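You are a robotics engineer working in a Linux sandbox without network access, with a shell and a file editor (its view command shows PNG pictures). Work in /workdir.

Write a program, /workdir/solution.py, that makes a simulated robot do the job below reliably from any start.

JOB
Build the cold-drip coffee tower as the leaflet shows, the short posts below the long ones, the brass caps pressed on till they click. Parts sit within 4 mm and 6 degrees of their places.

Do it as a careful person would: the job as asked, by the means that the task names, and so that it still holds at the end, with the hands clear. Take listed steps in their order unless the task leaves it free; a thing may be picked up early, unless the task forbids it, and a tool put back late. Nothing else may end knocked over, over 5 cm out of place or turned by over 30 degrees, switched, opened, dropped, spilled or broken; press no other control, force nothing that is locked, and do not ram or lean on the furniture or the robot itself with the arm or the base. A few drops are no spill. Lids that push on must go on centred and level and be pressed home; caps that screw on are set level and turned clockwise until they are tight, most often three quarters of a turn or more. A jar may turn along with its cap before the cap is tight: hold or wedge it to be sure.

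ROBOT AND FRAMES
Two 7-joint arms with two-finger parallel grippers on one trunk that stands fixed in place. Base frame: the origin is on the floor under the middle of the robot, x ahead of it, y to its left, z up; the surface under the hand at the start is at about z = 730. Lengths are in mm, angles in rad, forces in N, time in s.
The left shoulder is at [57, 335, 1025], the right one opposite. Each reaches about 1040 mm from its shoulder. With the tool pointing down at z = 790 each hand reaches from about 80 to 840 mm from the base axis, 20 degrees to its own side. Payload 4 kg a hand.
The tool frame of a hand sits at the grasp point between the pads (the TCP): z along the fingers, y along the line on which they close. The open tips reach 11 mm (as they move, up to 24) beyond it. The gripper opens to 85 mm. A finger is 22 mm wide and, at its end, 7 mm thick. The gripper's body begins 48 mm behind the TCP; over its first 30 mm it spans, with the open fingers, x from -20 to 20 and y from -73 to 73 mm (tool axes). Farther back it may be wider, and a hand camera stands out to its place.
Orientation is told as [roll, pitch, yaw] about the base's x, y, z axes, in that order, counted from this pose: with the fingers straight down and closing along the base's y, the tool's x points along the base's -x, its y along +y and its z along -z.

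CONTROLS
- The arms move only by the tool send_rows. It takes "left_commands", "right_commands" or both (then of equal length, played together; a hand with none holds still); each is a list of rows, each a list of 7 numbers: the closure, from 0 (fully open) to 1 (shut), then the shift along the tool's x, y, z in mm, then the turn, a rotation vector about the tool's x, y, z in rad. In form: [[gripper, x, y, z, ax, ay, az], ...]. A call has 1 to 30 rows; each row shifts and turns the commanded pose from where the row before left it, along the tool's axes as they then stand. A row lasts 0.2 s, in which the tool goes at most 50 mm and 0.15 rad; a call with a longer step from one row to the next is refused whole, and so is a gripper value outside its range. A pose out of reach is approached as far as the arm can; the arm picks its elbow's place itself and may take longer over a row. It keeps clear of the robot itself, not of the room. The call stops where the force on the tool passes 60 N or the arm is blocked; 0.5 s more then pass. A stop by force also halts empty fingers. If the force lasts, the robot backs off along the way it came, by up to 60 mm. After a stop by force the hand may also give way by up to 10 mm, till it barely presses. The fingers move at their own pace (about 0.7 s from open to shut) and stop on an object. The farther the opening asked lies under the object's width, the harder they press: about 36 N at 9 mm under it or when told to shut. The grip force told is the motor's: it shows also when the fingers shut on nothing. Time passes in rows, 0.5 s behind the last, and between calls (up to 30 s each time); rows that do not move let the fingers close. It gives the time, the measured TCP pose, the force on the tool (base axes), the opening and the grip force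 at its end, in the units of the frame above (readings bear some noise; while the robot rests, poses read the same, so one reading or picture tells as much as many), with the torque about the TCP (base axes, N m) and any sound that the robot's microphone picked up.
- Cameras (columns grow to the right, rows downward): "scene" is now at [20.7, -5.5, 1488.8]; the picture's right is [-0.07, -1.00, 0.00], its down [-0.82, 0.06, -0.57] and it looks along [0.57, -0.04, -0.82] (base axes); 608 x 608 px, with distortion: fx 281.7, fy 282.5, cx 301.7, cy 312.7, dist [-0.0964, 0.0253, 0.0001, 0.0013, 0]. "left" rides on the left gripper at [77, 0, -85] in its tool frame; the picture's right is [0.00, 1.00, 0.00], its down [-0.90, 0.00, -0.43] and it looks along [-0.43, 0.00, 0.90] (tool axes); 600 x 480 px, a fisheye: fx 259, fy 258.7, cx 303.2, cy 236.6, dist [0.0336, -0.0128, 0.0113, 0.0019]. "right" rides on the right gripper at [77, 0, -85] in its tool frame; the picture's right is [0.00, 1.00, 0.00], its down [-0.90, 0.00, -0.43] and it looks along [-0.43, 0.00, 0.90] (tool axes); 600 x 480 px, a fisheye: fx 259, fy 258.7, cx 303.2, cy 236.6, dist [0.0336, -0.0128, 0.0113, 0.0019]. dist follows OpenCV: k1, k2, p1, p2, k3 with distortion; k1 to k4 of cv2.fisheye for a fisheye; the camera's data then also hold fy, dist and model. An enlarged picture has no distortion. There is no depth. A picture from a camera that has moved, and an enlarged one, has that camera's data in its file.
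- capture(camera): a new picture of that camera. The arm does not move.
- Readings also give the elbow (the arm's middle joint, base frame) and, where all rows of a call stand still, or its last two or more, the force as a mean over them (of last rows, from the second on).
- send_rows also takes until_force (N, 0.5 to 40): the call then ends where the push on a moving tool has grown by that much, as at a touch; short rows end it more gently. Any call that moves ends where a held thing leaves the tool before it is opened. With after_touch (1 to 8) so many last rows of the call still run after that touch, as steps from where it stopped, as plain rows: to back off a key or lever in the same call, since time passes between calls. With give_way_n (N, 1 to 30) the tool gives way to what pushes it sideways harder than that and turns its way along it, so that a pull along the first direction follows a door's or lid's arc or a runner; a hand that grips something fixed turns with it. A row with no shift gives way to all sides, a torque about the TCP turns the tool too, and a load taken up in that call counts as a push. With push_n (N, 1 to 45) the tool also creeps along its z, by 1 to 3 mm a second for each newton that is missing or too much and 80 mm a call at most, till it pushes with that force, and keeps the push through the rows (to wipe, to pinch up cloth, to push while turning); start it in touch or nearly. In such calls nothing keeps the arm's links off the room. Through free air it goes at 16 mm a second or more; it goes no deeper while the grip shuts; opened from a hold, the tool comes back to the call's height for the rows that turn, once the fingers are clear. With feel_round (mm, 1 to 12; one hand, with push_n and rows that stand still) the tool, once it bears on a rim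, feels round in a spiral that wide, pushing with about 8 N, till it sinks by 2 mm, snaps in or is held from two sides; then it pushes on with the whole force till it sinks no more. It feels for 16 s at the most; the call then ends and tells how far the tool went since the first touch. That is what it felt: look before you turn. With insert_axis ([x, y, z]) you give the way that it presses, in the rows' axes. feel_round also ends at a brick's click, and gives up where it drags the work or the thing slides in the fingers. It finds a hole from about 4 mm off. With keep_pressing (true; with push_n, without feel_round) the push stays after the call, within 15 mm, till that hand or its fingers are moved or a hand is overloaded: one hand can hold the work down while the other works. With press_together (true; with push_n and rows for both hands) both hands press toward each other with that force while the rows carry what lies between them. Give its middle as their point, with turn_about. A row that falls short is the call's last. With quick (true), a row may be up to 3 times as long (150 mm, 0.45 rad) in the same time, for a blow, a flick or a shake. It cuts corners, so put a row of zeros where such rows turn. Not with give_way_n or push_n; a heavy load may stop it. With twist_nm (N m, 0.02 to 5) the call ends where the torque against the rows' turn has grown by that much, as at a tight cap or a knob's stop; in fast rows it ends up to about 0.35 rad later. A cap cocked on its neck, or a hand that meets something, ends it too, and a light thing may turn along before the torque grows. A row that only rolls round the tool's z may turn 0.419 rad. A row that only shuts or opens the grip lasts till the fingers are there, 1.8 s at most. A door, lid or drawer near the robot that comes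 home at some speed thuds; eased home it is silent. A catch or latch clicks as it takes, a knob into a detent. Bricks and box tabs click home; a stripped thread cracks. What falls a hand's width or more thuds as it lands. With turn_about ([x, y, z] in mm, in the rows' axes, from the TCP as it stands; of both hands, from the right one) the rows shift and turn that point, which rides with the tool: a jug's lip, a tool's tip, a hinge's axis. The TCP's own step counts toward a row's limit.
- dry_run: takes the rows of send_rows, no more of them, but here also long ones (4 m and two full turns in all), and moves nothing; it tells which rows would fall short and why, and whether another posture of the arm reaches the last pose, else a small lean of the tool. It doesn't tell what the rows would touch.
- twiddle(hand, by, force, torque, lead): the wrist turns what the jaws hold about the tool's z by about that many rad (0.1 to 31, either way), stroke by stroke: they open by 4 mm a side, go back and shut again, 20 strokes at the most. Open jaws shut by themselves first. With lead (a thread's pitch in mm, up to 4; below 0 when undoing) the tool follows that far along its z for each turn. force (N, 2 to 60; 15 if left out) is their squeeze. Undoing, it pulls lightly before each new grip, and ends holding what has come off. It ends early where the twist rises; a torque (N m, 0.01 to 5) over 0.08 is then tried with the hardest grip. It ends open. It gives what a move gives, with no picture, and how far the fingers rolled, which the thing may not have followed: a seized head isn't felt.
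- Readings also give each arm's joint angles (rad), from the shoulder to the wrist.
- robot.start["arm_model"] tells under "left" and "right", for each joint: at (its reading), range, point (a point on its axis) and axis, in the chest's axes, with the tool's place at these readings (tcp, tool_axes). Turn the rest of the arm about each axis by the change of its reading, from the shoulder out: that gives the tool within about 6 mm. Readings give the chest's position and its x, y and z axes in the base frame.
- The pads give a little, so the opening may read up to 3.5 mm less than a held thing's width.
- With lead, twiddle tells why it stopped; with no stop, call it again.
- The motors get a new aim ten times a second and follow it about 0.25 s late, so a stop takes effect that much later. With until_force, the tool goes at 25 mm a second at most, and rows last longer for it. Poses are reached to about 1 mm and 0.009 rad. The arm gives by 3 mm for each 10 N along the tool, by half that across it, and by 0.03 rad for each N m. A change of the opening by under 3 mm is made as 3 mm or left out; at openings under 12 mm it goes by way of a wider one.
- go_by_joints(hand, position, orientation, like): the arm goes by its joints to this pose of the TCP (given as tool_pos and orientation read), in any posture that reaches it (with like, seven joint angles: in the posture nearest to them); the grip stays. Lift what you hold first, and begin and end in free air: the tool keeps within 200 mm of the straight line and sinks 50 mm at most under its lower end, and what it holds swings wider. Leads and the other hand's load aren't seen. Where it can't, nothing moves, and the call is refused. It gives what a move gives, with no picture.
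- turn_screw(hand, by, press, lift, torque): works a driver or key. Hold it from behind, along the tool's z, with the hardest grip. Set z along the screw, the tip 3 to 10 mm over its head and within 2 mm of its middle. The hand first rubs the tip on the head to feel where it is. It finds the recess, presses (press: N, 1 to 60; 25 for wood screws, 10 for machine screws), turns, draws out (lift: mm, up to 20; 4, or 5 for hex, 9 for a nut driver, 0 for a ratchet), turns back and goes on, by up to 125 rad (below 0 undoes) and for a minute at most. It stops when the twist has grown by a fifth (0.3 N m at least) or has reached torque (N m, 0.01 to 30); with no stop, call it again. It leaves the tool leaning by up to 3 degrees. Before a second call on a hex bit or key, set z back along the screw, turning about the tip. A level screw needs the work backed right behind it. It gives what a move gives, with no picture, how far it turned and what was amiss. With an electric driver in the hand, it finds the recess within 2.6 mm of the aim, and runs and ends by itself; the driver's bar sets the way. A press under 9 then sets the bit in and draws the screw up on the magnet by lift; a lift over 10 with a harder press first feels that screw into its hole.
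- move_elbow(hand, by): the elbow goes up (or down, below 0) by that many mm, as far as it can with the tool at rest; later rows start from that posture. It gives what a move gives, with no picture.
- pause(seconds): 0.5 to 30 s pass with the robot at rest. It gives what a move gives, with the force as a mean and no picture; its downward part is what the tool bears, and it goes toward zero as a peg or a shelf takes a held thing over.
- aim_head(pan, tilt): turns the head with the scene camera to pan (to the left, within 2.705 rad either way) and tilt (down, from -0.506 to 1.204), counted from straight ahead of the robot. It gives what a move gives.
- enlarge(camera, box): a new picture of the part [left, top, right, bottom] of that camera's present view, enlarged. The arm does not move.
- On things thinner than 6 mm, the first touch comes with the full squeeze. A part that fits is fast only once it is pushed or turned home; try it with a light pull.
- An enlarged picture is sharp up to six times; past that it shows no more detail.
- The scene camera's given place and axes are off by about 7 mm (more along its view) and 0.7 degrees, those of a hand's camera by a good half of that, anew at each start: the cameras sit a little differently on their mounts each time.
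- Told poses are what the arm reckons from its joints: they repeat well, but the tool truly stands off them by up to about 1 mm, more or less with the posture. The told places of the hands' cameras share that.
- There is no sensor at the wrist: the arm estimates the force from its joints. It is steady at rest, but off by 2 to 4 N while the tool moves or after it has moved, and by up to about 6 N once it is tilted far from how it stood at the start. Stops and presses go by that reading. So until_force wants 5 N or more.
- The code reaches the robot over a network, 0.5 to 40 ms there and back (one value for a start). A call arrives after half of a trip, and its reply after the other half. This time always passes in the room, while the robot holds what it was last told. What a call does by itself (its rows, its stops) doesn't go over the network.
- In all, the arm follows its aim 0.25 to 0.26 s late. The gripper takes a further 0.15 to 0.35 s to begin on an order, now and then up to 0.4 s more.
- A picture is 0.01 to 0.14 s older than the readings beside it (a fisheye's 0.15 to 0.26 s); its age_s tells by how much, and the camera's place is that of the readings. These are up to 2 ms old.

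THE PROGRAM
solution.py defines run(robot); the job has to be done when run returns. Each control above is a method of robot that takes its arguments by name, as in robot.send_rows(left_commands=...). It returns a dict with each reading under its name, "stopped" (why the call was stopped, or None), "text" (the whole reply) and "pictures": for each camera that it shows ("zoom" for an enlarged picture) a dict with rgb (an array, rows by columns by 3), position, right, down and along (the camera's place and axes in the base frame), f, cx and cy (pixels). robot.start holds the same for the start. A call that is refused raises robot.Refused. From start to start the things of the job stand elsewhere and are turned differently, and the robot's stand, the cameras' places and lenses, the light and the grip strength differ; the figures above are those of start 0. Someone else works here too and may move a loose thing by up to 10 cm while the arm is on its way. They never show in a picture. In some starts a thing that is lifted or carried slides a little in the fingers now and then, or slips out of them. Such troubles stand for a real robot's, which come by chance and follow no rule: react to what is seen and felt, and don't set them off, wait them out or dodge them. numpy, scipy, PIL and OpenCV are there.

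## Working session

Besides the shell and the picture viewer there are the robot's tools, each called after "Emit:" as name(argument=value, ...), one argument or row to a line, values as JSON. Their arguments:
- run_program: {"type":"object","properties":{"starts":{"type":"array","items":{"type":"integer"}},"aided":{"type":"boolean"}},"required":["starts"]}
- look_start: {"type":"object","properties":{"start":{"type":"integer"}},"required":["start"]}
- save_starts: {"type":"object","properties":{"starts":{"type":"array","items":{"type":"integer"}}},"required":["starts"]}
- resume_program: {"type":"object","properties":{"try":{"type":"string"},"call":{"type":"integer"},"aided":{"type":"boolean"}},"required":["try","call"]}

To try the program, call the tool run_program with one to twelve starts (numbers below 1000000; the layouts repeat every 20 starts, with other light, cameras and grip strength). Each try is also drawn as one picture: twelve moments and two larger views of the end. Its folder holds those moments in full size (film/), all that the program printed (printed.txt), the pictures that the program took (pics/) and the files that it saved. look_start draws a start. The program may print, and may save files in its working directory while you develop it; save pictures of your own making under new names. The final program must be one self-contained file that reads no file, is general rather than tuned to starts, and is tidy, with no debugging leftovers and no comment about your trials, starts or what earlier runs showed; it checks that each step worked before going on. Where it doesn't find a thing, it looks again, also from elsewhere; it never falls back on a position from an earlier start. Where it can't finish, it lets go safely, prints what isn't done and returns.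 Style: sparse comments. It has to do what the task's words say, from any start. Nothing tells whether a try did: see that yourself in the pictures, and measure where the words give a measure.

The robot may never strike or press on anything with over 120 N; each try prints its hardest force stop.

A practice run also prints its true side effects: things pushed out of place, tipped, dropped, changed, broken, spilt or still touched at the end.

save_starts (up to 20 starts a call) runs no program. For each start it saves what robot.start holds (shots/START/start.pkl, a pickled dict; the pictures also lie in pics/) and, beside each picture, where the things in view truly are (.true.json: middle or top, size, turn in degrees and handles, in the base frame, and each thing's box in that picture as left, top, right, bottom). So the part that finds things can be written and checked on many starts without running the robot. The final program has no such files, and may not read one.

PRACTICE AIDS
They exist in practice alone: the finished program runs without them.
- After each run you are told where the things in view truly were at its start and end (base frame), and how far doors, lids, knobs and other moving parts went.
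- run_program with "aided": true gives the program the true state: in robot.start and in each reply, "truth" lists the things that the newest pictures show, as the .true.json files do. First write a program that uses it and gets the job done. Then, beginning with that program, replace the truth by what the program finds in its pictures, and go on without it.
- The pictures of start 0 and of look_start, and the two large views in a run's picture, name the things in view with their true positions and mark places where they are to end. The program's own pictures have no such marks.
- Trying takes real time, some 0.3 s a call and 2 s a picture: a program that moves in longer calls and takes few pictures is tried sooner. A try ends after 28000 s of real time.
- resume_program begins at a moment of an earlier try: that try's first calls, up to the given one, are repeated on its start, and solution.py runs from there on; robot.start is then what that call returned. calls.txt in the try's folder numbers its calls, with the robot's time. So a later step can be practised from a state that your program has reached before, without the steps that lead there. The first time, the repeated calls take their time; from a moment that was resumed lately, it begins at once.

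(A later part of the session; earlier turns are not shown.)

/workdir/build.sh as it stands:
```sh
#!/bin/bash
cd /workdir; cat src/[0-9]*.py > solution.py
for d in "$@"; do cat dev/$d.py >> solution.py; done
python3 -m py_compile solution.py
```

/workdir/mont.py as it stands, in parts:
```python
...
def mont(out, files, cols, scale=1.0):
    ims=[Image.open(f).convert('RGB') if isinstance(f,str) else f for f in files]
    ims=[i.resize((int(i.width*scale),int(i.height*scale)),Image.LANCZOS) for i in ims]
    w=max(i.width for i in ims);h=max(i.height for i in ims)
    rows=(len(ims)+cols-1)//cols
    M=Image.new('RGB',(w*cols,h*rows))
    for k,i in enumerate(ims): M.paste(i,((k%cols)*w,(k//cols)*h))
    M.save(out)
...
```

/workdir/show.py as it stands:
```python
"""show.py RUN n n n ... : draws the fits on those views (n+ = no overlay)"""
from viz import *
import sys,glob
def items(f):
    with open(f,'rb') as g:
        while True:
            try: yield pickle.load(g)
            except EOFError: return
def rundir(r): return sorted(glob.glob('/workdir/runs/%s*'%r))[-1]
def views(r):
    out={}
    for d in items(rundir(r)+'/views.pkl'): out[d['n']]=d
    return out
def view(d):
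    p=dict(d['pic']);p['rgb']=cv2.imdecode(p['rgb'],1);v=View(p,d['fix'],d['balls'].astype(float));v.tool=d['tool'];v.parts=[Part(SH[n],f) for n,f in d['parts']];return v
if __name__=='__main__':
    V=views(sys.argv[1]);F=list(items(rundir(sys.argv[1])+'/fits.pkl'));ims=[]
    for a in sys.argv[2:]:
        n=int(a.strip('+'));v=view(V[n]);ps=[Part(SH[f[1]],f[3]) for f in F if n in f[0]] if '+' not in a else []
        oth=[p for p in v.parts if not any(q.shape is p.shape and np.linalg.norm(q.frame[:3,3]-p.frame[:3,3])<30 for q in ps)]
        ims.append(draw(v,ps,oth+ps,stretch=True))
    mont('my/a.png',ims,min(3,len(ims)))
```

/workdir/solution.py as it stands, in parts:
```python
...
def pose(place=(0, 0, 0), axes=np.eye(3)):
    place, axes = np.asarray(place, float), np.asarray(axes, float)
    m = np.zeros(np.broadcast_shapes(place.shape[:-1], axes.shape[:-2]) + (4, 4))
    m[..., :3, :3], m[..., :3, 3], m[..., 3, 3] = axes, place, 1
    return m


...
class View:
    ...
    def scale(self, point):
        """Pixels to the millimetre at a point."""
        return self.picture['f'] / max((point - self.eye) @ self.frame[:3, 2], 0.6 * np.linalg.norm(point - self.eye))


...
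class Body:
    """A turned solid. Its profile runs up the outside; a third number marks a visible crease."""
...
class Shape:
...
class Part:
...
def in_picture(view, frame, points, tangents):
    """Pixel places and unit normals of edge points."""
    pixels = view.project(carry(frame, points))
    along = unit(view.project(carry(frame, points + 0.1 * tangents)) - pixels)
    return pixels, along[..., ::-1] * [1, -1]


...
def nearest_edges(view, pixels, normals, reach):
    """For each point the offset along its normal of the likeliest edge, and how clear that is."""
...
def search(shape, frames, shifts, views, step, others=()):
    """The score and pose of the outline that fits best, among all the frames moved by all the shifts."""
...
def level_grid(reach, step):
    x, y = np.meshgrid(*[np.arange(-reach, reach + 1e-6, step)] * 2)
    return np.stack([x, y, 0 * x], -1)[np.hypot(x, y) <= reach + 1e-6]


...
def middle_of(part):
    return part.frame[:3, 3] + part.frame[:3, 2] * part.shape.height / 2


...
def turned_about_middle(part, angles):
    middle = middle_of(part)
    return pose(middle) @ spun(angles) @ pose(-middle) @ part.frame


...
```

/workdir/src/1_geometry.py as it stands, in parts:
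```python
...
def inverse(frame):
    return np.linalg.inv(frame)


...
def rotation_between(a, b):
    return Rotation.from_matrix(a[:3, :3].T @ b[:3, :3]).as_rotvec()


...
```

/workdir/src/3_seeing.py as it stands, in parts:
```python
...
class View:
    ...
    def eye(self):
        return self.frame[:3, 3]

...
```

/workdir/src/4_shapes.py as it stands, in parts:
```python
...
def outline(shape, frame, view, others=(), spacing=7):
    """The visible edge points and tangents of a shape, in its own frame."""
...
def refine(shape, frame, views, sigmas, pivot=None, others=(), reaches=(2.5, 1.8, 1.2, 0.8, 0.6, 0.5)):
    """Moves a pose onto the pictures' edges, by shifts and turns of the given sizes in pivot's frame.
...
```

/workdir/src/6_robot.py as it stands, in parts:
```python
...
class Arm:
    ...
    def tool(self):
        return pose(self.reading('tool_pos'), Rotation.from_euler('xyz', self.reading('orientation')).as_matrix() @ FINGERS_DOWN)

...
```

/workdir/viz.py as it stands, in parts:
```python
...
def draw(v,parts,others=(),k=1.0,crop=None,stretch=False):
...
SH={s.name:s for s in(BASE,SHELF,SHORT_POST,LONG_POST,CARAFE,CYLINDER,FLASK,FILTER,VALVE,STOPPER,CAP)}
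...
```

```bash
cd /workdir && cut -c1-230 runs/012_start0/log.txt | sed -n 40,150p
```

```text
chest position:  ['stopped', 'text', 'clock', 'left_tool_pos', 'left_orientation', 'left_ft_force', 'left_wrist_torque', 'left_finger_gap', 'left_grasp_force', 'left_joint angles', 'left_elbow', 'right_tool_pos', 'right_orientatio
  #389 t548 l rows18 [-31.8   0.2  13. ] {'until_force': 20} at [ 704.6  -26.2 1056.9] F [2.  0.6 3.7] gap 18.8 g 36.0 the force on the tool changed by as much as w 
CAP left 18.217646190518508 clock: 548.4
left_tool_pos: [704.6, -26.2, 1056.9]
left_orientation: [-0.035, 1.199, 1.529]
left_ft_force: [2.0, 0.6, 3.7]
left_wrist_torque: [0.3, 0.05, -0.15]
left_finger_gap: 18.8
left_grasp_force: 36.0
left_joint angles: [0.072, 0.979, -0.086, 0.888, -1.173, 1.342, 1.817]
left_elbow: [409.0, 311.1, 1260.0]
right_tool_pos: [713.7, -296.3, 1305.5]
right_orientation: [0.96, 0.312, -1.729]
right_ft_force: [0.4, 0.5, -2.7]
right_wrist_torque: [-0.02, -0.21, 0.02]
right_finger_gap: 25.6
right_grasp_force: 0.0
right_joint angles: [0.077, 0.197, 0.038, 1.255, -0.028, 0.696, 1.218]
right_elbow: [142.8, -328.9, 1437.0]
left joints allow a turn about the tool's z of: [1.222, -4.887]
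chest position: ['stopped', 'text', 'clock', 'left_tool_pos', 'left_orientation', 'left_ft_force', 'left_wrist_torque', 'left_finger_gap', 'left_grasp_force', 'left_joint angles', 'left_elbow', 'right_tool_pos', 'right_orientation
  #390 t552 l rows17 [-30.    0.4  11.7] {'until_force': 30} at [ 705.   -27.5 1044.8] F [ 2.1  1.5 23.9] gap 18.4 g 36.1  
CAP left 6.64742091071696 clock: 552.3
left_tool_pos: [705.0, -27.5, 1044.8]
left_orientation: [-0.096, 1.225, 1.471]
left_ft_force: [2.1, 1.5, 23.9]
left_wrist_torque: [-0.09, 0.1, -0.12]
left_finger_gap: 18.4
left_grasp_force: 36.1
left_joint angles: [0.058, 0.997, -0.108, 0.922, -1.192, 1.319, 1.887]
left_elbow: [413.1, 314.8, 1254.0]
right_tool_pos: [713.2, -295.9, 1305.8]
right_orientation: [0.96, 0.312, -1.729]
right_ft_force: [0.4, 0.8, -2.6]
right_wrist_torque: [-0.05, -0.2, -0.06]
right_finger_gap: 25.6
right_grasp_force: 0.0
right_joint angles: [0.077, 0.197, 0.038, 1.255, -0.028, 0.696, 1.218]
right_elbow: [142.8, -328.9, 1437.0]
left joints allow a turn about the tool's z of: [1.222, -4.887]
chest positio ['stopped', 'text', 'clock', 'left_tool_pos', 'left_orientation', 'left_ft_force', 'left_wrist_torque', 'left_finger_gap', 'left_grasp_force', 'left_joint angles', 'left_elbow', 'right_tool_pos', 'right_orientation',
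  #391 t555 l rows11 [-19.2   0.3   7.5] {'until_force': 40} at [ 705.5  -27.8 1031.9] F [ 1.5  3.2 32.1] gap 18.4 g 35.9  
CAP left -6.066485452152847 clock: 555.0
left_tool_pos: [705.5, -27.8, 1031.9]
left_orientation: [-0.11, 1.234, 1.459]
left_ft_force: [1.5, 3.2, 32.1]
left_wrist_torque: [-0.4, 0.11, 0.05]
left_finger_gap: 18.4
left_grasp_force:
    fit [393] brass cap [ 706.24  -47.14 1007.69] moved [ 0.51 -0.56 -0.02] rot [ 0.1 -0.1 -0. ] share 0.59
LEFT -6.0491735349768305
  #394 t558 l rows1 [0. 0. 0.]  at [ 706.2  -27.  1032.2] F [1.8 0.8 0.9] gap 30.8 g 0.0  
  #395 t560 l rows7 [  0.   0. -60.]  at [ 705.1   27.1 1031.3] F [ 3.3 -3.4  7.5] gap 31.2 g 0.0  
    fit [397] brass cap [ 703.81  -43.13 1014.  ] moved [-0.46 -0.23  0.  ] rot [ 0.  0. -0.] share 0.39
STATE 12 call 397 real 911 {'go_by_joints': [5.0, 31.0], 'send_rows': [12.0, 107.0], 'pause': [8.0, 26.0], 'enlarge': [8.0, 7.0]}
PLAN brass cap [444. 367. 740.] left cost 9.2 w19 lean 70 head 108 [0.25 0.62 0.   1.83 0.37 0.92 0.75]
  #398 t565 l joints at [ 632.9  208.1 1218.9] F [ 1.2 -0.9 -0.3] gap 30.8 g 0.1  
  #399 t568 l joints at [459.3 320.3 832.3] F [1.1 0.2 0. ] gap 30.8 g 0.1  
  #400 t569 l rows1 [0. 0. 0.]  at [459.7 320.1 832.6] F [ 1.2  0.2 -0.2] gap 30.8 g 0.2  
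    fit [402] brass cap [446.35 367.64 739.5 ] moved [1.02 0.13 0.  ] rot [ 0.  -0.  -3.4] share 0.95
  #403 t571 l rows4 [-0.1 -5.9 55. ]  at [458.4 339.9 781.1] F [ 0.1 -2.3  0.2] gap 30.8 g 0.0  
    fit [405] brass cap [446.47 367.76 739.5 ] moved [0.12 0.12 0.  ] rot [0.  0.  0.4] share 0.92
  #406 t574 l rows5 [-0.1 -0.3 25. ] {'until_force': 8} at [455.3 347.6 758. ] F [ 0.8 -1.  -0.7] gap 30.8 g 0.0  
  #407 t575 l rows1 [0. 0. 0.]  at [456.  347.7 758. ] F [-0.1 -0.7 -1.2] gap 18.8 g 35.2  
    fit [409] brass cap [447.02 368.27 739.32] moved [ 0.55  0.51 -0.18] rot [-0.4 -0.2 -0. ] share 0.98
  #410 t578 l rows8 [-20.5  -0.  -56.4]  at [456.  348.1 817.9] F [ 0.4 -0.8 -2.9] gap 18.8 g 35.4  
    fit [412] brass cap [446.67 369.07 798.36] moved [-0.09  0.21 -0.09] rot [-0.2 -0.1  0. ] share 0.97
  #413 t584 l joints at [ 636.2  122.  1148.1] F [ 0.5  0.4 -1. ] gap 18.8 g 35.5  
  #414 t586 l joints at [ 613.8   19.7 1075. ] F [2.  1.8 0. ] gap 18.8 g 35.8  
    fit [416] brass cap [ 608.98    3.27 1052.14] moved [ 0.01 -0.06  0.01] rot [-0.  0. -0.] share 0.93
    fit [416] long post [608.96  12.34 862.  ] moved [-0.57 -1.77  0.  ] rot [0. 0. 0.] share 0.80
  #417 t588 l rows1 [-3.3  2.3 -8.8]  at [ 613.3   29.5 1075.3] F [ 1.3 -0.3 -0.7] gap 18.8 g 36.2  
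  #418 t589 l joints at [ 613.3   29.6 1057.9] F [0.9 0.4 0.9] gap 18.8 g 35.5  
    aim error [-0.56  0.4  -0.03] [-0.11  0.09  0.13]
  #421 t592 l rows7 [-24.3   0.    9.2] {'until_force': 12} at [ 613.6   29.3 1037.5] F [1.5 0.5 8.9] gap 18.8 g 35.6  
CAP left 0.4135367315783469 clock: 591.7
left_tool_pos: [613.6, 29.3, 1037.5]
left_orientation: [-0.014, 1.217, 1.293]
left_ft_force: [1.5, 0.5, 8.9]
left_wrist_torque: [-0.05, -0.07, -0.04]
left_finger_gap: 18.8
left_grasp_force: 35.6
left_joint angles: [-0.133, 0.984, -0.394, 1.03, -0.878, 1.47, 1.946]
left_elbow: [404.9, 382.1, 1260.0]
right_tool_pos: [713.5, -296.1, 1305.5]
right_orientation: [0.96, 0.312, -1.729]
right_ft_force: [0.9, 0.9, -1.6]
right_wrist_torque: [0.02, -0.07, -0.05]
right_finger_gap: 25.6
right_grasp_force: 0.1
right_joint angles: [0.077, 0.197, 0.038, 1.255, -0.026, 0.696, 1.218]
right_elbow: [142.8, -328.9, 1437.0]
left joints allow a turn about the tool's z of: [1.92, -5.061]
chest position: ['stopped', 'text', 'clock', 'left_tool_pos', 'left_orientation', 'left_ft_force', 'left_wrist_torque', 'left_finger_gap', 'left_grasp_force', 'left_joint angles', 'left_elbow', 'right_tool_pos', 'right_orientation
  #422 t594 l rows8 [-13.5   0.    5.1] {'until_force': 20} at [ 613.1   28.7 1031.5] F [ 1.3  1.5 21. ] gap 18.8 g 35.7  ['heard: snap']
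CAP left -5.400104534879688 clock: 593.8
left_tool_pos: [613.1, 28.7, 1031.5]
left_orientation: [-0.021, 1.227, 1.285]
left_ft_force: [1.3, 1.5, 21.0]
left_wrist_torque: [-0.42, 0.31, -0.12]
left_finger_gap: 18.8
left_grasp_force: 35.7
left_joint angles: [-0.136, 0.997, -0.4, 1.035, -0.88, 1.464, 1.963]
left_elbow: [408.0, 384.1, 1255.1]
right_tool_pos: [713.3, -296.1, 1305.7]
right_orientation: [0.96, 0.312, -1.729]
right_ft_force: [1.1, 1.0, -1.7]
right_wrist_torque: [0.01, -0.07, -0.07]
right_finger_gap: 25.6
right_grasp_force: 0.1
right_joint angles: [0.077, 0.197, 0.038, 1.255, -0.026, 0.696, 1.218]
```

```bash
cd /workdir && grep -E '^(  #|PLAN|    fit|STATE|LEFT|    aim)' runs/012_start0/log.txt | cut -c1-200 | sed -n '/#418/,/#466/p' | grep -v 'joints at'; python3 show.py 012 402 416 420+ 426+ 430+ 466+
```

```text
    aim error [-0.56  0.4  -0.03] [-0.11  0.09  0.13]
  #421 t592 l rows7 [-24.3   0.    9.2] {'until_force': 12} at [ 613.6   29.3 1037.5] F [1.5 0.5 8.9] gap 18.8 g 35.6  
  #422 t594 l rows8 [-13.5   0.    5.1] {'until_force': 20} at [ 613.1   28.7 1031.5] F [ 1.3  1.5 21. ] gap 18.8 g 35.7  ['heard: snap']
  #423 t595 l rows5 [-8.   0.   3.1] {'until_force': 30} at [ 613.2   28.7 1031.2] F [ 0.6  2.6 32.5] gap 18.8 g 35.5  
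  #424 t597 l rows5 [-7.8  0.   3. ] {'until_force': 40} at [ 613.    28.5 1031.1] F [ 0.3  4.3 44.9] gap 18.8 g 36.1  
    fit [426] brass cap [ 607.61    8.92 1008.19] moved [-0.58 -2.05 -0.  ] rot [0.  0.1 0. ] share 0.72
LEFT -5.49352969143365
  #427 t600 l rows1 [0. 0. 0.]  at [ 613.5   28.3 1031.5] F [1.4 1.  0. ] gap 30.8 g 0.0  ['heard: pop']
  #428 t602 l rows7 [  0.  -0. -60.]  at [ 628.1   82.5 1027. ] F [ 1.8 -2.3  8.5] gap 30.8 g 0.0  ['heard: snap']
    fit [430] brass cap [ 608.88   12.22 1014.  ] moved [-0.07 -0.12  0.  ] rot [0. 0. 0.] share 0.29
STATE 13 call 430 real 1067 {'go_by_joints': [10.0, 66.0], 'send_rows': [24.0, 195.0], 'pause': [16.0, 49.0], 'enlarge': [16.0, 14.0]}
PLAN brass cap [521.  13. 740.] right cost 9.9 w19 lean 70 head 17 [ 0.42  0.66 -0.49  1.87  0.97  0.55  1.87]
  #435 t615 r rows1 [0. 0. 0.]  at [474.4  -1.9 833.4] F [ 0.   0.8 -0.7] gap 31.6 g 0.0  
    fit [437] brass cap [524.88  10.97 739.5 ] moved [ 0.54 -0.7   0.  ] rot [ 0.   0.  -5.2] share 0.98
  #438 t617 r rows4 [-2.6  0.3 56. ]  at [495.5   4.9 780.8] F [-0.6  0.8 -0.4] gap 31.6 g 0.1  
    fit [440] brass cap [525.51  11.38 739.5 ] moved [0.63 0.4  0.  ] rot [-0.   0.  -0.4] share 0.95
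  #441 t620 r rows5 [-0.7  0.4 25.2] {'until_force': 8} at [504.4   7.4 758.1] F [-0.3  0.7 -1.4] gap 31.6 g 0.0  
  #442 t621 r rows1 [0. 0. 0.]  at [504.1   7.  757.8] F [-0.1  0.8 -1.2] gap 18.8 g 35.9  
    fit [444] brass cap [525.55  11.31 739.72] moved [ 0.03 -0.07  0.22] rot [ 0.1 -0.6  0. ] share 0.99
  #445 t624 r rows8 [-20.5  -0.  -56.4]  at [504.5   6.8 817.8] F [-0.1  0.5 -1.2] gap 18.8 g 35.8  
    fit [447] brass cap [525.87  11.17 800.03] moved [0.01 0.05 0.06] rot [ 0.  -0.2  0. ] share 0.97
    fit [452] brass cap [ 613.11  -91.99 1051.54] moved [-0.    0.07  0.04] rot [ 0.1 -0.   0. ] share 1.00
    fit [452] long post [602.95 -97.92 862.  ] moved [-1.82  1.37  0.  ] rot [0. 0. 0.] share 0.90
  #453 t638 r rows1 [-3.3 -5.4 -9.3]  at [ 593.2 -113.8 1073.2] F [ 0.4  2.5 -3.1] gap 18.8 g 35.7  
    aim error [ 0.31 -0.23 -0.41] [-0.12 -0.3  -0.06]
  #457 t642 r rows7 [-24.5   0.1   8.6] {'until_force': 12} at [ 593.5 -113.3 1035.2] F [1.1 2.7 8.7] gap 18.8 g 35.9  
  #458 t644 r rows8 [-13.8   0.1   4.8] {'until_force': 20} at [ 593.6 -112.7 1031.5] F [ 0.2  2.4 22.7] gap 18.8 g 35.9  ['heard: snap']
  #459 t646 r rows6 [-10.6   0.1   3.7] {'until_force': 30} at [ 593.6 -112.9 1030.9] F [-1.3  0.  39. ] gap 18.8 g 35.3  
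  #460 t647 r rows6 [-10.4   0.    3.6] {'until_force': 40} at [ 593.5 -111.6 1030.3] F [-1.2 -2.6 47.7] gap 18.8 g 35.8  
    fit [462] brass cap [ 604.54  -93.2  1010.46] moved [0.39 1.02 0.03] rot [ 0.  -0.1  0. ] share 0.76
LEFT -3.0054261662545514
  #463 t650 r rows1 [0. 0. 0.]  at [ 593.7 -109.3 1029. ] F [ 1.9  3.2 44.8] gap 40.4 g 0.1  
  #464 t652 r rows6 [  0.   0. -60.]  at [ 566.  -161.4 1027.6] F [ 0.3  3.2 23. ] gap 30.8 g 0.0  
    fit [466] brass cap [ 604.38  -94.67 1014.  ] moved [1.43 3.25 0.  ] rot [0. 0. 0.] share 0.45
STATE 14 call 466 real 1239 {'go_by_joints': [18.0, 117.0], 'send_rows': [36.0, 282.0], 'pause': [24.0, 73.0], 'enlarge': [24.0, 21.0]}
PLAN drip valve [ 504. -306.  730.] right cost 1.1 w52 lean 25 head 135 [-0.17  0.83 -0.    1.32 -0.25  1.36  2.63]
  #469 t661 r rows1 [0. 0. 0.]  at [ 531.7 -334.4  857.4] F [ 0.6  2.  -0.1] gap 64.0 g 0.1  
    fit [471] drip valve [ 506.77 -306.81  730.  ] moved [0.27 0.69 0.  ] rot [0. 0. 0.] share 0.99
  #472 t663 r rows4 [-2.6  1.7 53.8]  at [ 518.7 -318.4  807.5] F [-0.9  1.4 -0.4] gap 64.0 g 0.1  
    fit [474] drip valve [ 507.06 -307.16  730.  ] moved [ 0.29 -0.34  0.  ] rot [0. 0. 0.] share 0.99
  #475 t666 r rows5 [-0.4 -0.  24.8] {'until_force': 8} at [ 511.5 -311.3  785. ] F [ 0.3  0.8 -0.6] gap 64.0 g 0.1  
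  #476 t667 r rows1 [0. 0. 0.]  at [ 511.6 -312.4  785.1] F [ 0.3  0.5 -0.4] gap 52.0 g 35.4  
    fit [478] drip valve [ 506.96 -306.9   730.  ] moved [-0.1   0.26  0.  ] rot [-0.1  0.1 -0. ] share 0.96
  #479 t670 r rows8 [ 25.4   0.  -54.4]  at [ 511.3 -311.9  845.6] F [-0.3  1.4 -2.5] gap 52.0 g 36.5  
    fit [481] drip valve [ 507.27 -306.93  789.47] moved [ 0.67 -0.64 -0.13] rot [-0.7 -0.7  0. ] share 0.96
    fit [485] drip valve [ 615.96  -87.21 1075.94] moved [-0.15 -0.2  -0.05] rot [-0.3  0.2  0. ] share 0.99
    fit [485] round shelf [ 636.54  -44.47 1002.  ] moved [-0.38  0.3   0.  ] rot [ 0.  0. -0.] share 0.21
  #486 t682 r rows5 [26.5 -0.4 57.7]  at [ 636.3  -50.4 1091.6] F [-0.7  1.5 -2.3] gap 52.0 g 35.9  
    aim error [ 0.88 -0.14  0.2 ] [ 0.15 -0.11  0.11]
  #490 t685 r rows11 [-18.7  -0.2  37.6] {'until_force': 12} at [ 637.3  -50.7 1068.5] F [ 0.2  2.3 -2.1] gap 52.0 g 35.9 the force on the tool changed by as much as w 
  #491 t702 r rows2 [0. 0. 0.] {'push_n': 10, 'feel_round': 4, 'insert_axis': [-0.4493163986508889, -0.012506809178460726, 0.8932851468750441]} at [ 636.5  -50.8 1068.4] F [0.7 1.4 4.9] gap 52.0 g 35.
```

View /workdir/my/a.png

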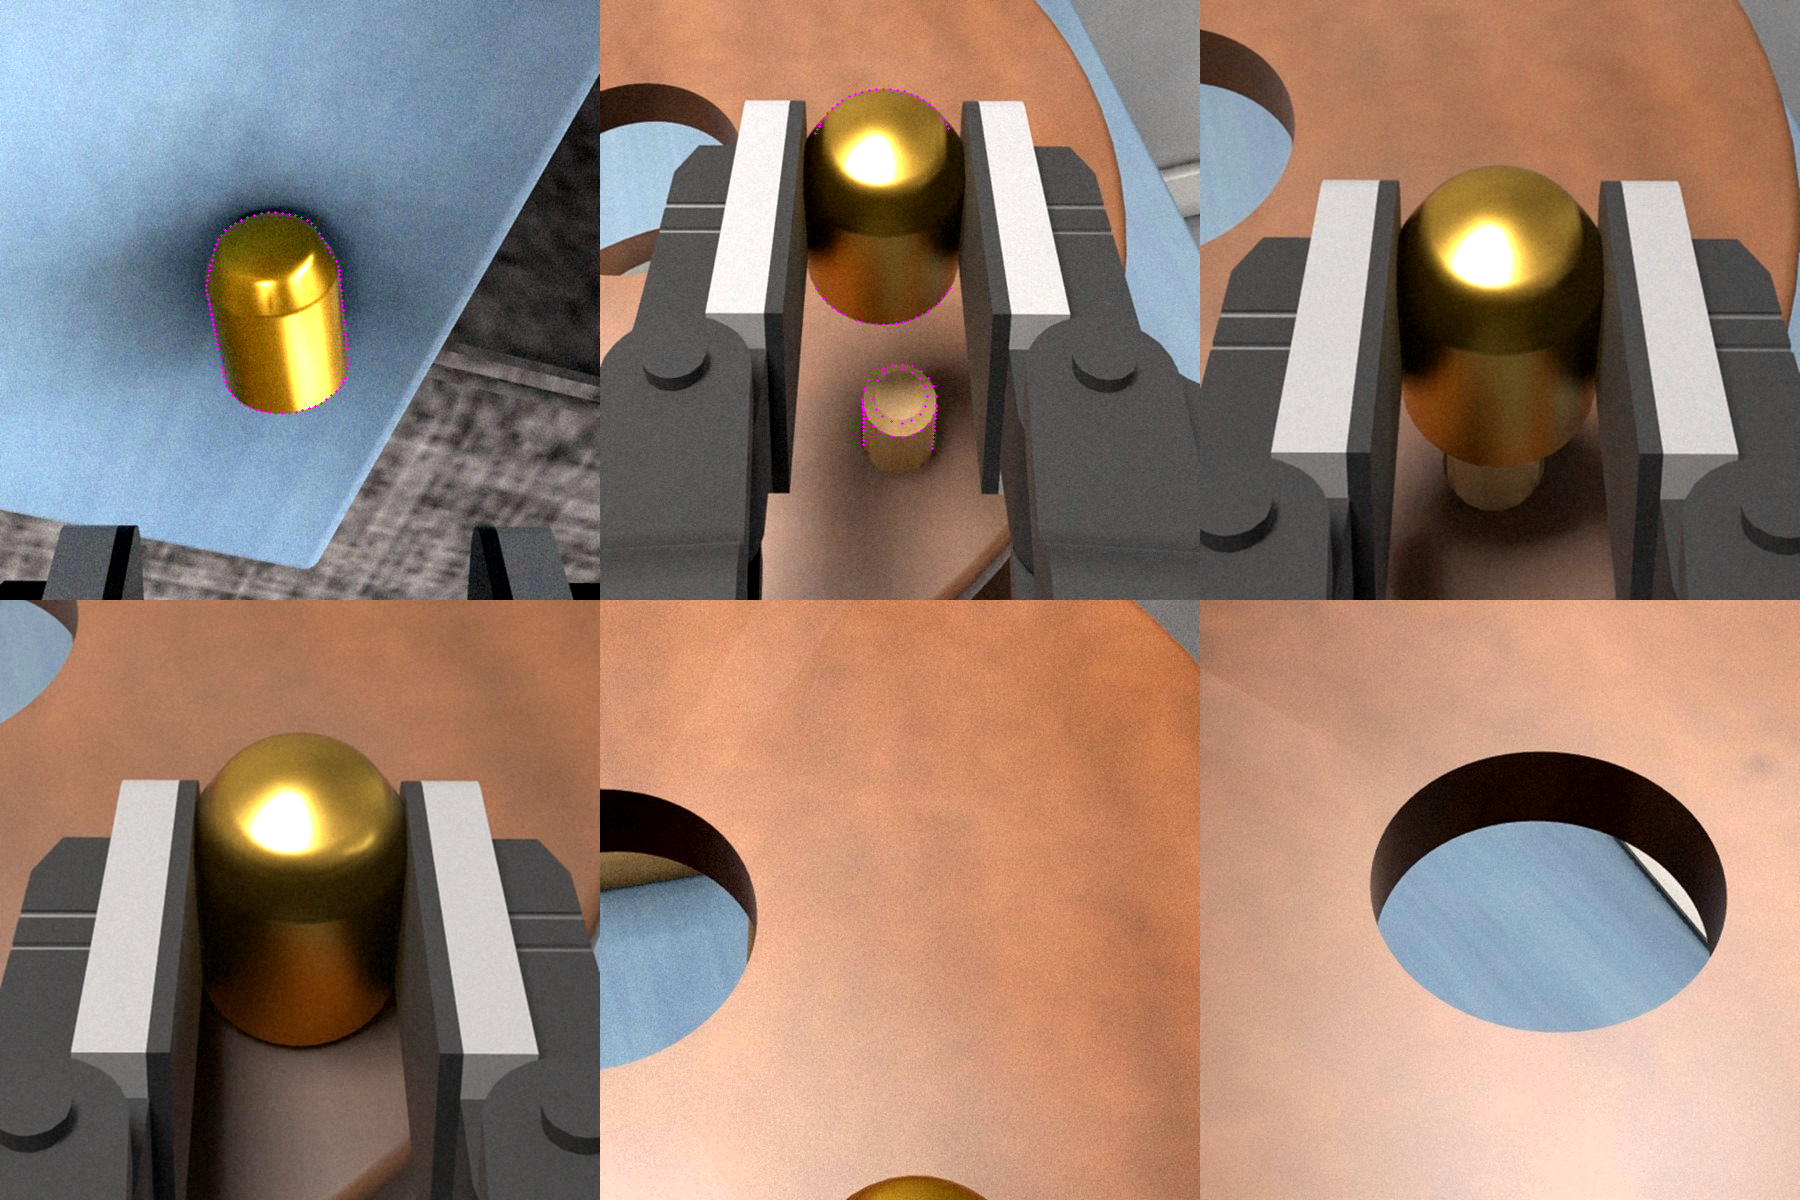

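```bash
cd /workdir && for d in runs/007_start*; do echo $d $(stat -c '%y' $d/log.pkl | cut -c12-19) $(ls $d | tr '\n' ' '); done; cat runs/007_start3/calls.txt | head; nproc; free -g; cat runs/012_start0/printed.txt | head -20; ls -la runs/012_start0
```

```text
runs/007_start0 18:09:33 calls.txt film film.png log.pkl pics printed.txt solution.py
runs/007_start1 18:10:31 calls.txt film film.png log.pkl pics printed.txt solution.py
runs/007_start2 18:09:34 calls.txt film film.png log.pkl pics printed.txt solution.py
runs/007_start3 18:10:29 calls.txt film film.png log.pkl pics printed.txt solution.py
runs/007_start4 18:10:05 calls.txt film film.png log.pkl pics printed.txt solution.py
runs/007_start5 18:10:05 calls.txt film film.png log.pkl pics printed.txt solution.py
runs/007_start6 18:09:34 calls.txt film film.png log.pkl pics printed.txt solution.py
runs/007_start7 18:10:02 calls.txt film film.png log.pkl pics printed.txt solution.py
runs/007_start8 18:10:04 calls.txt film film.png log.pkl pics printed.txt solution.py
runs/007_start9 18:09:30 calls.txt film film.png log.pkl pics printed.txt solution.py
1 4.5 s go_by_joints
2 8.9 s go_by_joints
3 10.0 s aim_head
4 11.0 s pause
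5 11.0 s capture
6 11.0 s enlarge
7 11.0 s enlarge
8 11.1 s enlarge
9 11.1 s enlarge
10 11.1 s enlarge
2
               total        used        free      shared  buff/cache   available
Mem:               3           0           3           0           0           3
Swap:              0           0           0
Traceback (most recent call last):
  File "solution.py", line 1488, in run
    save(b, step); b.do_step(step)
                   ~~~~~~~~~^^^^^^
  File "solution.py", line 1407, in do_step
    self.set_down(self.take(part, seat), seat)
    ~~~~~~~~~~~~~^^^^^^^^^^^^^^^^^^^^^^^^^^^^^
  File "solution.py", line 1383, in set_down
    raise Trouble(f'the {part.shape.name} stuck {left():.1f} mm above its seat')
<run_path>.Trouble: the drip valve stuck 31.1 mm above its seat
total 5972
drwxr-xr-x  4 agent agent    4096 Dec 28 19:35 .
drwxr-xr-x 22 agent agent    4096 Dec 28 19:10 ..
-rw-r--r--  1 agent agent   10167 Jan  1  1970 calls.txt
-rw-r--r--  1 agent agent 2838569 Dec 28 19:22 cameras.pkl
drwxr-xr-x  2 agent agent    4096 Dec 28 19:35 film
-rw-r--r--  1 agent agent 1042248 Jan  1  1970 film.png
-rw-r--r--  1 agent agent   15577 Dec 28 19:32 fits.pkl
-rw-r--r--  1 agent agent   29258 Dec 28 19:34 log.txt
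drwxr-xr-x  2 agent agent    4096 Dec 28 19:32 pics
-rw-r--r--  1 agent agent     473 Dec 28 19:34 printed.txt
-rw-r--r--  1 agent agent   75219 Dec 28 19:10 solution.py
-rw-r--r--  1 agent agent   21739 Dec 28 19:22 state_11.pkl
-rw-r--r--  1 agent agent   23023 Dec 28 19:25 state_12.pkl
-rw-r--r--  1 agent agent   24310 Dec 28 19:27 state_13.pkl
-rw-r--r--  1 agent agent   25597 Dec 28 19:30 state_14.pkl
-rw-r--r--  1 agent agent 1954168 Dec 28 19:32 views.pkl
```

```bash
cd /workdir
cat > t6.py <<'E'
from show import *
for r in ('010','011','012'):
    V=views(r);ns=sorted(V)
    for i,n in enumerate(ns):
        d=V[n]
        nx=V[ns[i+1]] if i+1<len(ns) else None
        if not d['load']:
            if nx and nx['load']: d=dict(d,load=nx['load'],hold=nx['hold']);print()
            else: continue
        v=view(d);sh=SH[d['load']];f0=v.tool@d['hold']
        f,s=refine(sh,f0,[v],(3,.7,3,.005,.08,.005),v.tool)
        D=inverse(v.tool)@f@inverse(d['hold'])
        print(r,n,sh.name[:12].ljust(12),'foot',(f-f0)[:3,3].round(1),'tcp',D[:3,3].round(1),'rot',np.degrees(rotation_between(np.eye(4),D)).round(1),'%.2f'%s,len(outline(sh,f,v)[0]))
E
./build.sh; python3 t6.py; grep -A4 PLAN runs/01[01]*/log.txt | grep fit | cut -c25-170
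```

```text
010 67 glass carafe foot [ 0.7 -0.7  2.1] tcp [ 1.9 -0.  -1.5] rot [ 0.  -1.2  0. ] 0.72 413
010 70 glass carafe foot [ 0.4 -0.2  0.9] tcp [ 0.7 -0.  -0.6] rot [-0.1 -0.5 -0. ] 0.75 407
010 74 glass carafe foot [ 0.1 -0.8  2.6] tcp [ 2.2  0.1 -1.9] rot [ 0.1 -1.2  0.1] 0.73 394
010 77 glass carafe foot [-0.2 -0.2  0.5] tcp [ 0.4  0.  -0.3] rot [ 0.2 -0.2  0.1] 0.66 392

010 95 short post   foot [ 0.3  0.1 -0.3] tcp [ 0.4 -0.   0.2] rot [-0.  -0.4  0. ] 0.76 142
010 98 short post   foot [ 0.2  0.1 -0.5] tcp [0.3 0.1 0.4] rot [ 0.  -0.2 -0. ] 0.86 142
010 102 short post   foot [ 0.7  0.1 -0.5] tcp [0.6 0.  0.3] rot [-0.1 -0.6  0. ] 0.90 119
010 105 short post   foot [ 1.  -0.  -0.4] tcp [ 1.2  0.  -0.1] rot [ 0.  -1.2 -0. ] 0.88 125

011 94 short post   foot [-0.4 -0.1 -0.7] tcp [-0.6 -0.1  0.5] rot [0.1 0.  0. ] 0.84 234
011 97 short post   foot [-0.   0.  -0.1] tcp [-0.  -0.   0.1] rot [ 0. -0.  0.] 0.86 237
011 101 short post   foot [ 0.1  0.  -0.1] tcp [-0.   0.   0.1] rot [0.  0.1 0. ] 0.85 216
011 105 short post   foot [-0.   0.1 -0.3] tcp [-0.2 -0.   0.2] rot [0. 0. 0.] 0.86 222

011 122 short post   foot [-0.  -0.  -0.2] tcp [-0.1  0.   0.1] rot [-0.  0. -0.] 0.83 255
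011 125 short post   foot [-0.1  0.  -0.1] tcp [-0.   0.   0.1] rot [ 0.1 -0.1  0. ] 0.80 252
011 129 short post   foot [ 0.1  0.1 -0. ] tcp [-0.  0.  0.] rot [0.1 0.  0. ] 0.84 232
011 133 short post   foot [ 0.1  0.  -0. ] tcp [0. 0. 0.] rot [0. 0. 0.] 0.81 232

011 150 short post   foot [0.  0.  0.1] tcp [ 0.1 -0.  -0.1] rot [ 0. -0.  0.] 0.85 247
011 153 short post   foot [-0.   0.1  0. ] tcp [ 0. -0.  0.] rot [ 0.1 -0.   0. ] 0.87 244
011 157 short post   foot [ 0.1 -0.  -0.1] tcp [-0.   0.1  0.1] rot [0.1 0.  0. ] 0.83 206
011 161 short post   foot [ 0.   0.  -0.1] tcp [-0.1  0.   0.1] rot [0. 0. 0.] 0.85 215

011 178 round shelf  foot [-0.1 -0.   0.3] tcp [-0.1 -0.1 -0.4] rot [ 0.1  0.  -0. ] 0.92 130
011 181 round shelf  foot [-0.1 -0.1  0.4] tcp [-0.1 -0.1 -0.5] rot [ 0.2  0.1 -0. ] 0.95 129
011 185 round shelf  foot [-0.2  0.1  0.3] tcp [ 0.1 -0.1 -0.4] rot [ 0.2  0.1 -0. ] 0.85 129
011 189 round shelf  foot [-0.1 -0.   0.3] tcp [-0.1 -0.1 -0.4] rot [ 0.1  0.2 -0. ] 0.83 128

011 206 glass cylind foot [ 0.   0.2 -0.8] tcp [-0.6 -0.1  0.6] rot [-0.   0.3 -0. ] 0.95 325
011 209 glass cylind foot [-0.   0.1 -0.9] tcp [-0.7 -0.1  0.7] rot [-0.   0.3 -0. ] 0.96 321
011 213 glass cylind foot [ 0.1  0.2 -1.1] tcp [-0.8 -0.1  0.8] rot [-0.1  0.3 -0.1] 0.97 306
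011 217 glass cylind foot [ 0.1  0.2 -1. ] tcp [-0.9 -0.   0.6] rot [-0.   0.5 -0. ] 0.98 300

011 234 coffee filte foot [-0.   0.  -1.6] tcp [-0.8  0.   1.4] rot [ 0.  -0.3  0. ] 0.92 80
011 237 coffee filte foot [-0.1 -0.  -1.1] tcp [-0.5 -0.   0.9] rot [-0.  -0.2 -0. ] 0.94 80
011 241 coffee filte foot [-0.7  0.3 -1.7] tcp [-0.9  0.   1.5] rot [ 0.3 -0.3  0.3] 0.95 61
011 245 coffee filte foot [ 0.  -0.2 -1.8] tcp [-0.9  0.2  1.5] rot [ 0.  -0.4  0. ] 0.98 77

011 263 long post    foot [-0.  0. -0.] tcp [-0.  0.  0.] rot [0. 0. 0.] 0.84 265
011 266 long post    foot [-0.1 -0.1 -0.3] tcp [-0.2  0.   0.3] rot [-0.   0.1 -0. ] 0.86 259
011 270 long post    foot [-0.2 -0.   0. ] tcp [-0.  -0.  -0.1] rot [-0.1 -0.  -0. ] 0.88 251
011 274 long post    foot [-0.   0.   0.1] tcp [ 0.  -0.  -0.1] rot [-0. -0. -0.] 0.86 240

011 291 long post    foot [ 0.  -0.  -0.1] tcp [-0.1  0.   0. ] rot [0. 0. 0.] 0.85 273
011 294 long post    foot [-0.1 -0.1 -0.2] tcp [-0.2 -0.   0.2] rot [-0.   0.1 -0. ] 0.85 263
011 298 long post    foot [-0.2  0.2 -0.8] tcp [-0.7  0.   0.6] rot [-0.1  0.1 -0. ] 0.81 241
011 302 long post    foot [ 0.  -0.1 -0.4] tcp [-0.3  0.   0.4] rot [0.  0.1 0. ] 0.84 249

011 319 long post    foot [ 0.  -0.   0.2] tcp [ 0.2 -0.  -0.2] rot [ 0. -0.  0.] 0.85 254
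011 322 long post    foot [ 0.  -0.   0.2] tcp [ 0.1 -0.  -0.1] rot [-0. -0. -0.] 0.87 259
011 326 long post    foot [ 0.  -0.1  0.1] tcp [ 0.1 -0.  -0.1] rot [-0.  0. -0.] 0.84 240
011 330 long post    foot [-0.1  0.1 -0.2] tcp [-0.2  0.   0.1] rot [-0.  0. -0.] 0.78 246

011 348 round shelf  foot [-0.   0.   0.1] tcp [ 0.   0.  -0.1] rot [-0. -0. -0.] 0.88 202
011 351 round shelf  foot [ 0.   0.  -0.2] tcp [-0.1 -0.   0.2] rot [ 0.1  0.1 -0. ] 0.90 204
011 355 round shelf  foot [ 0.  -0.  -0.1] tcp [0.  0.  0.1] rot [0.1 0.  0. ] 0.86 209
011 359 round shelf  foot [ 0.1 -0.1 -0.2] tcp [-0.  -0.   0.2] rot [0.1 0.1 0.1] 0.87 155

012 376 brass cap    foot [-9.6  1.8  4.3] tcp [ 3.2 -0.1 -9.7] rot [-0.   9.6 -0. ] 0.98 65
012 379 brass cap    foot [-11.5   2.1   5.2] tcp [  3.9  -0.2 -11.4] rot [-0.  11.3 -0. ] 0.99 74
012 383 brass cap    foot [0.1 2.  4.9] tcp [ 1.8 -0.1 -4.8] rot [-0.   4.1 -0. ] 0.92 53
012 387 brass cap    foot [ 0.2  4.7 12.1] tcp [  4.6  -0.2 -11.4] rot [-0.   9.8 -0.1] 0.96 69
012 393 brass cap    foot [-0.  -2.  -1.2] tcp [-2.1  0.1  1.4] rot [0.  3.3 0.1] 0.64 60

012 409 brass cap    foot [ 1.2 -2.7  1.3] tcp [ 0.9 -0.  -3.1] rot [-0.   3.4 -0. ] 0.98 62
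012 412 brass cap    foot [ 2.4 -5.3  2.5] tcp [ 1.7 -0.  -5.9] rot [-0.   6.4 -0. ] 0.98 63
012 416 brass cap    foot [0.2 0.6 1.7] tcp [ 0.5 -0.  -1.7] rot [ 0.   1.9 -0. ] 0.99 53
012 420 brass cap    foot [0.3 1.1 2.7] tcp [ 0.9 -0.  -2.7] rot [-0.   2.8 -0. ] 0.96 62
012 426 brass cap    foot [-0.5 -1.9  1.2] tcp [-4.3 -0.  -1.3] rot [-0.  12.9 -0. ] 0.83 66

012 444 brass cap    foot [ 0.2  0.  -0. ] tcp [ 0.  -0.   0.2] rot [-0.  -0.4 -0.1] 0.98 58
012 447 brass cap    foot [-0.8 -0.1  0.4] tcp [ 0.2  0.1 -0.8] rot [0.  0.9 0.1] 0.96 61
012 452 brass cap    foot [-0.2 -0.3  1. ] tcp [ 0.2 -0.1 -1. ] rot [0.  1.6 0. ] 1.00 53
012 456 brass cap    foot [-0.9 -1.5  3.9] tcp [ 0.7 -0.  -4.1] rot [-0.   5.3 -0. ] 0.96 62
012 462 brass cap    foot [-1.9 -3.1  7.5] tcp [ 5.   0.  -6.1] rot [0.1 3.1 0.2] 0.99 64

012 478 drip valve   foot [ 0.8 -0.6 -1.4] tcp [-1.   0.1  1. ] rot [ 0.  -0.5  0. ] 0.95 203
012 481 drip valve   foot [ 0.5 -0.3  0.6] tcp [ 0.5  0.  -0.5] rot [-0.1 -0.8 -0. ] 0.96 208
012 485 drip valve   foot [-1.2 -2.6 -1.4] tcp [-0.2  0.2  1.1] rot [-0.  -3.2 -0. ] 0.99 178
012 489 drip valve   foot [-1.5 -3.2 -1.3] tcp [0.  0.3 1. ] rot [-0.1 -4.1 -0. ] 0.98 196
    fit [60] glass carafe [ 494.84 -209.49  730.  ] moved [0.34 0.51 0.  ] rot [0. 0. 0.] share 0.64
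    fit [87] short post [490.46 100.27 744.  ] moved [-0.55  0.23  0.  ] rot [0. 0. 0.] share 0.87
    fit [115] short post [483.62 159.98 744.  ] moved [-0.5   0.17  0.  ] rot [0. 0. 0.] share 0.84
    fit [143] short post [476.86 219.91 744.  ] moved [-0.37  0.35  0.  ] rot [0. 0. 0.] share 0.80
    fit [171] round shelf [ 678.14 -252.75  730.  ] moved [-0.75  0.5   0.  ] rot [0.  0.  0.1] share 0.92
    fit [199] glass cylinder [480.65 -60.35 730.  ] moved [ 0.15 -0.35  0.  ] rot [0. 0. 0.] share 0.76
    fit [227] coffee filter [ 632.2  -491.78  730.  ] moved [-0.3   0.22  0.  ] rot [0. 0. 0.] share 0.86
    fit [284] long post [543.65 167.99 744.  ] moved [-0.23 -0.2   0.  ] rot [0. 0. 0.] share 0.83
    fit [312] long post [537.12 227.4  744.  ] moved [ 0.13 -0.56  0.  ] rot [0. 0. 0.] share 0.87
```

```bash
cd /workdir && cat > t7.py <<'E'
from show import *
import solution as S
V=views('012');F=list(items(rundir('012')+'/fits.pkl'))
def cap(h1,r2,h2,top):
    return Shape('brass cap','brass',[Body([(0,18),(5,18),(5,.5),(5.5,0,1),(9.1,0,1),(9.5,.4),(9.5,h1),(r2,h2),(r2/2,top-(top-h2)/4),(0,top)])],[(9.5,0,top)])
def fl(f,sh): return turned_about_middle(Part(sh,f),np.pi)
groups=[([369,372,376],1),([402,405,409],0),([437,440,444],0)]
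def ev(sh,show=False):
    tot=[];ims=[]
    for ns,flip in groups:
        for n in ns:
            v=view(V[n]);f=[x for x in F if x[0]==[n]][0][3].copy();f[2,3]=739.5
            out=[]
            for ff in ((fl(f,sh),f) if flip else (f,fl(f,sh)))[:1+show]:
                g=search(sh,turned_about_middle(Part(sh,ff),np.array([0,.1,-.1])),level_grid(6,.75),[v],.75)[1]
                g,s=refine(sh,g,[v],(2,2,0,0,0,.05),pose(middle_of(Part(sh,g))))
                p,t=outline(sh,g,v);px,nn=in_picture(v,g,p,t);sc=v.scale(g[:3,3]);m,c=nearest_edges(v,px,nn,.6*sc)
                out.append((s,np.mean(np.minimum(np.abs(m)/sc,.4)),len(p)*s,len(p)*(1-s)))
                if show and len(out)==1 and n in(369,372,402,405,437,440): ims.append(draw(v,[Part(sh,g)],stretch=True,crop=500))
            tot.append(out[0][1])
            if show: print(n,np.round(out,2).tolist())
    if show: mont('my/a.png',ims,3)
    return np.mean(tot)
best=(9,None)
for h1 in (19,20,21):
  for r2,h2 in ((7.2,24.5),(7.5,24.5),(7.2,25.2),(7.5,25.2)):
    for top in (26.5,27):
        e=ev(cap(h1,r2,h2,top));best=min(best,(e,(h1,r2,h2,top)))
print(best);ev(cap(*best[1]),True)
E
time python3 t7.py
```

```text
(np.float64(0.11759477795020268), (20, 7.5, 24.5, 26.5))
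369 [[0.92, 0.15, 174.58, 14.42], [0.78, 0.23, 96.14, 27.86]]
372 [[0.94, 0.13, 267.74, 16.26], [0.96, 0.09, 158.34, 6.66]]
376 [[0.8, 0.21, 149.2, 37.8], [0.88, 0.12, 62.3, 8.7]]
402 [[0.96, 0.11, 119.49, 4.51], [0.69, 0.18, 132.31, 59.69]]
405 [[0.93, 0.1, 152.7, 11.3], [0.78, 0.18, 221.1, 62.9]]
409 [[0.98, 0.07, 69.75, 1.25], [0.84, 0.18, 153.07, 28.93]]
437 [[0.98, 0.11, 121.87, 2.13], [0.74, 0.16, 139.44, 49.56]]
440 [[0.96, 0.09, 163.96, 7.04], [0.67, 0.14, 195.14, 96.86]]
444 [[0.98, 0.09, 72.79, 1.21], [0.69, 0.17, 129.32, 58.68]]
real	0m29.491s
user	0m27.921s
sys	0m1.734s
```

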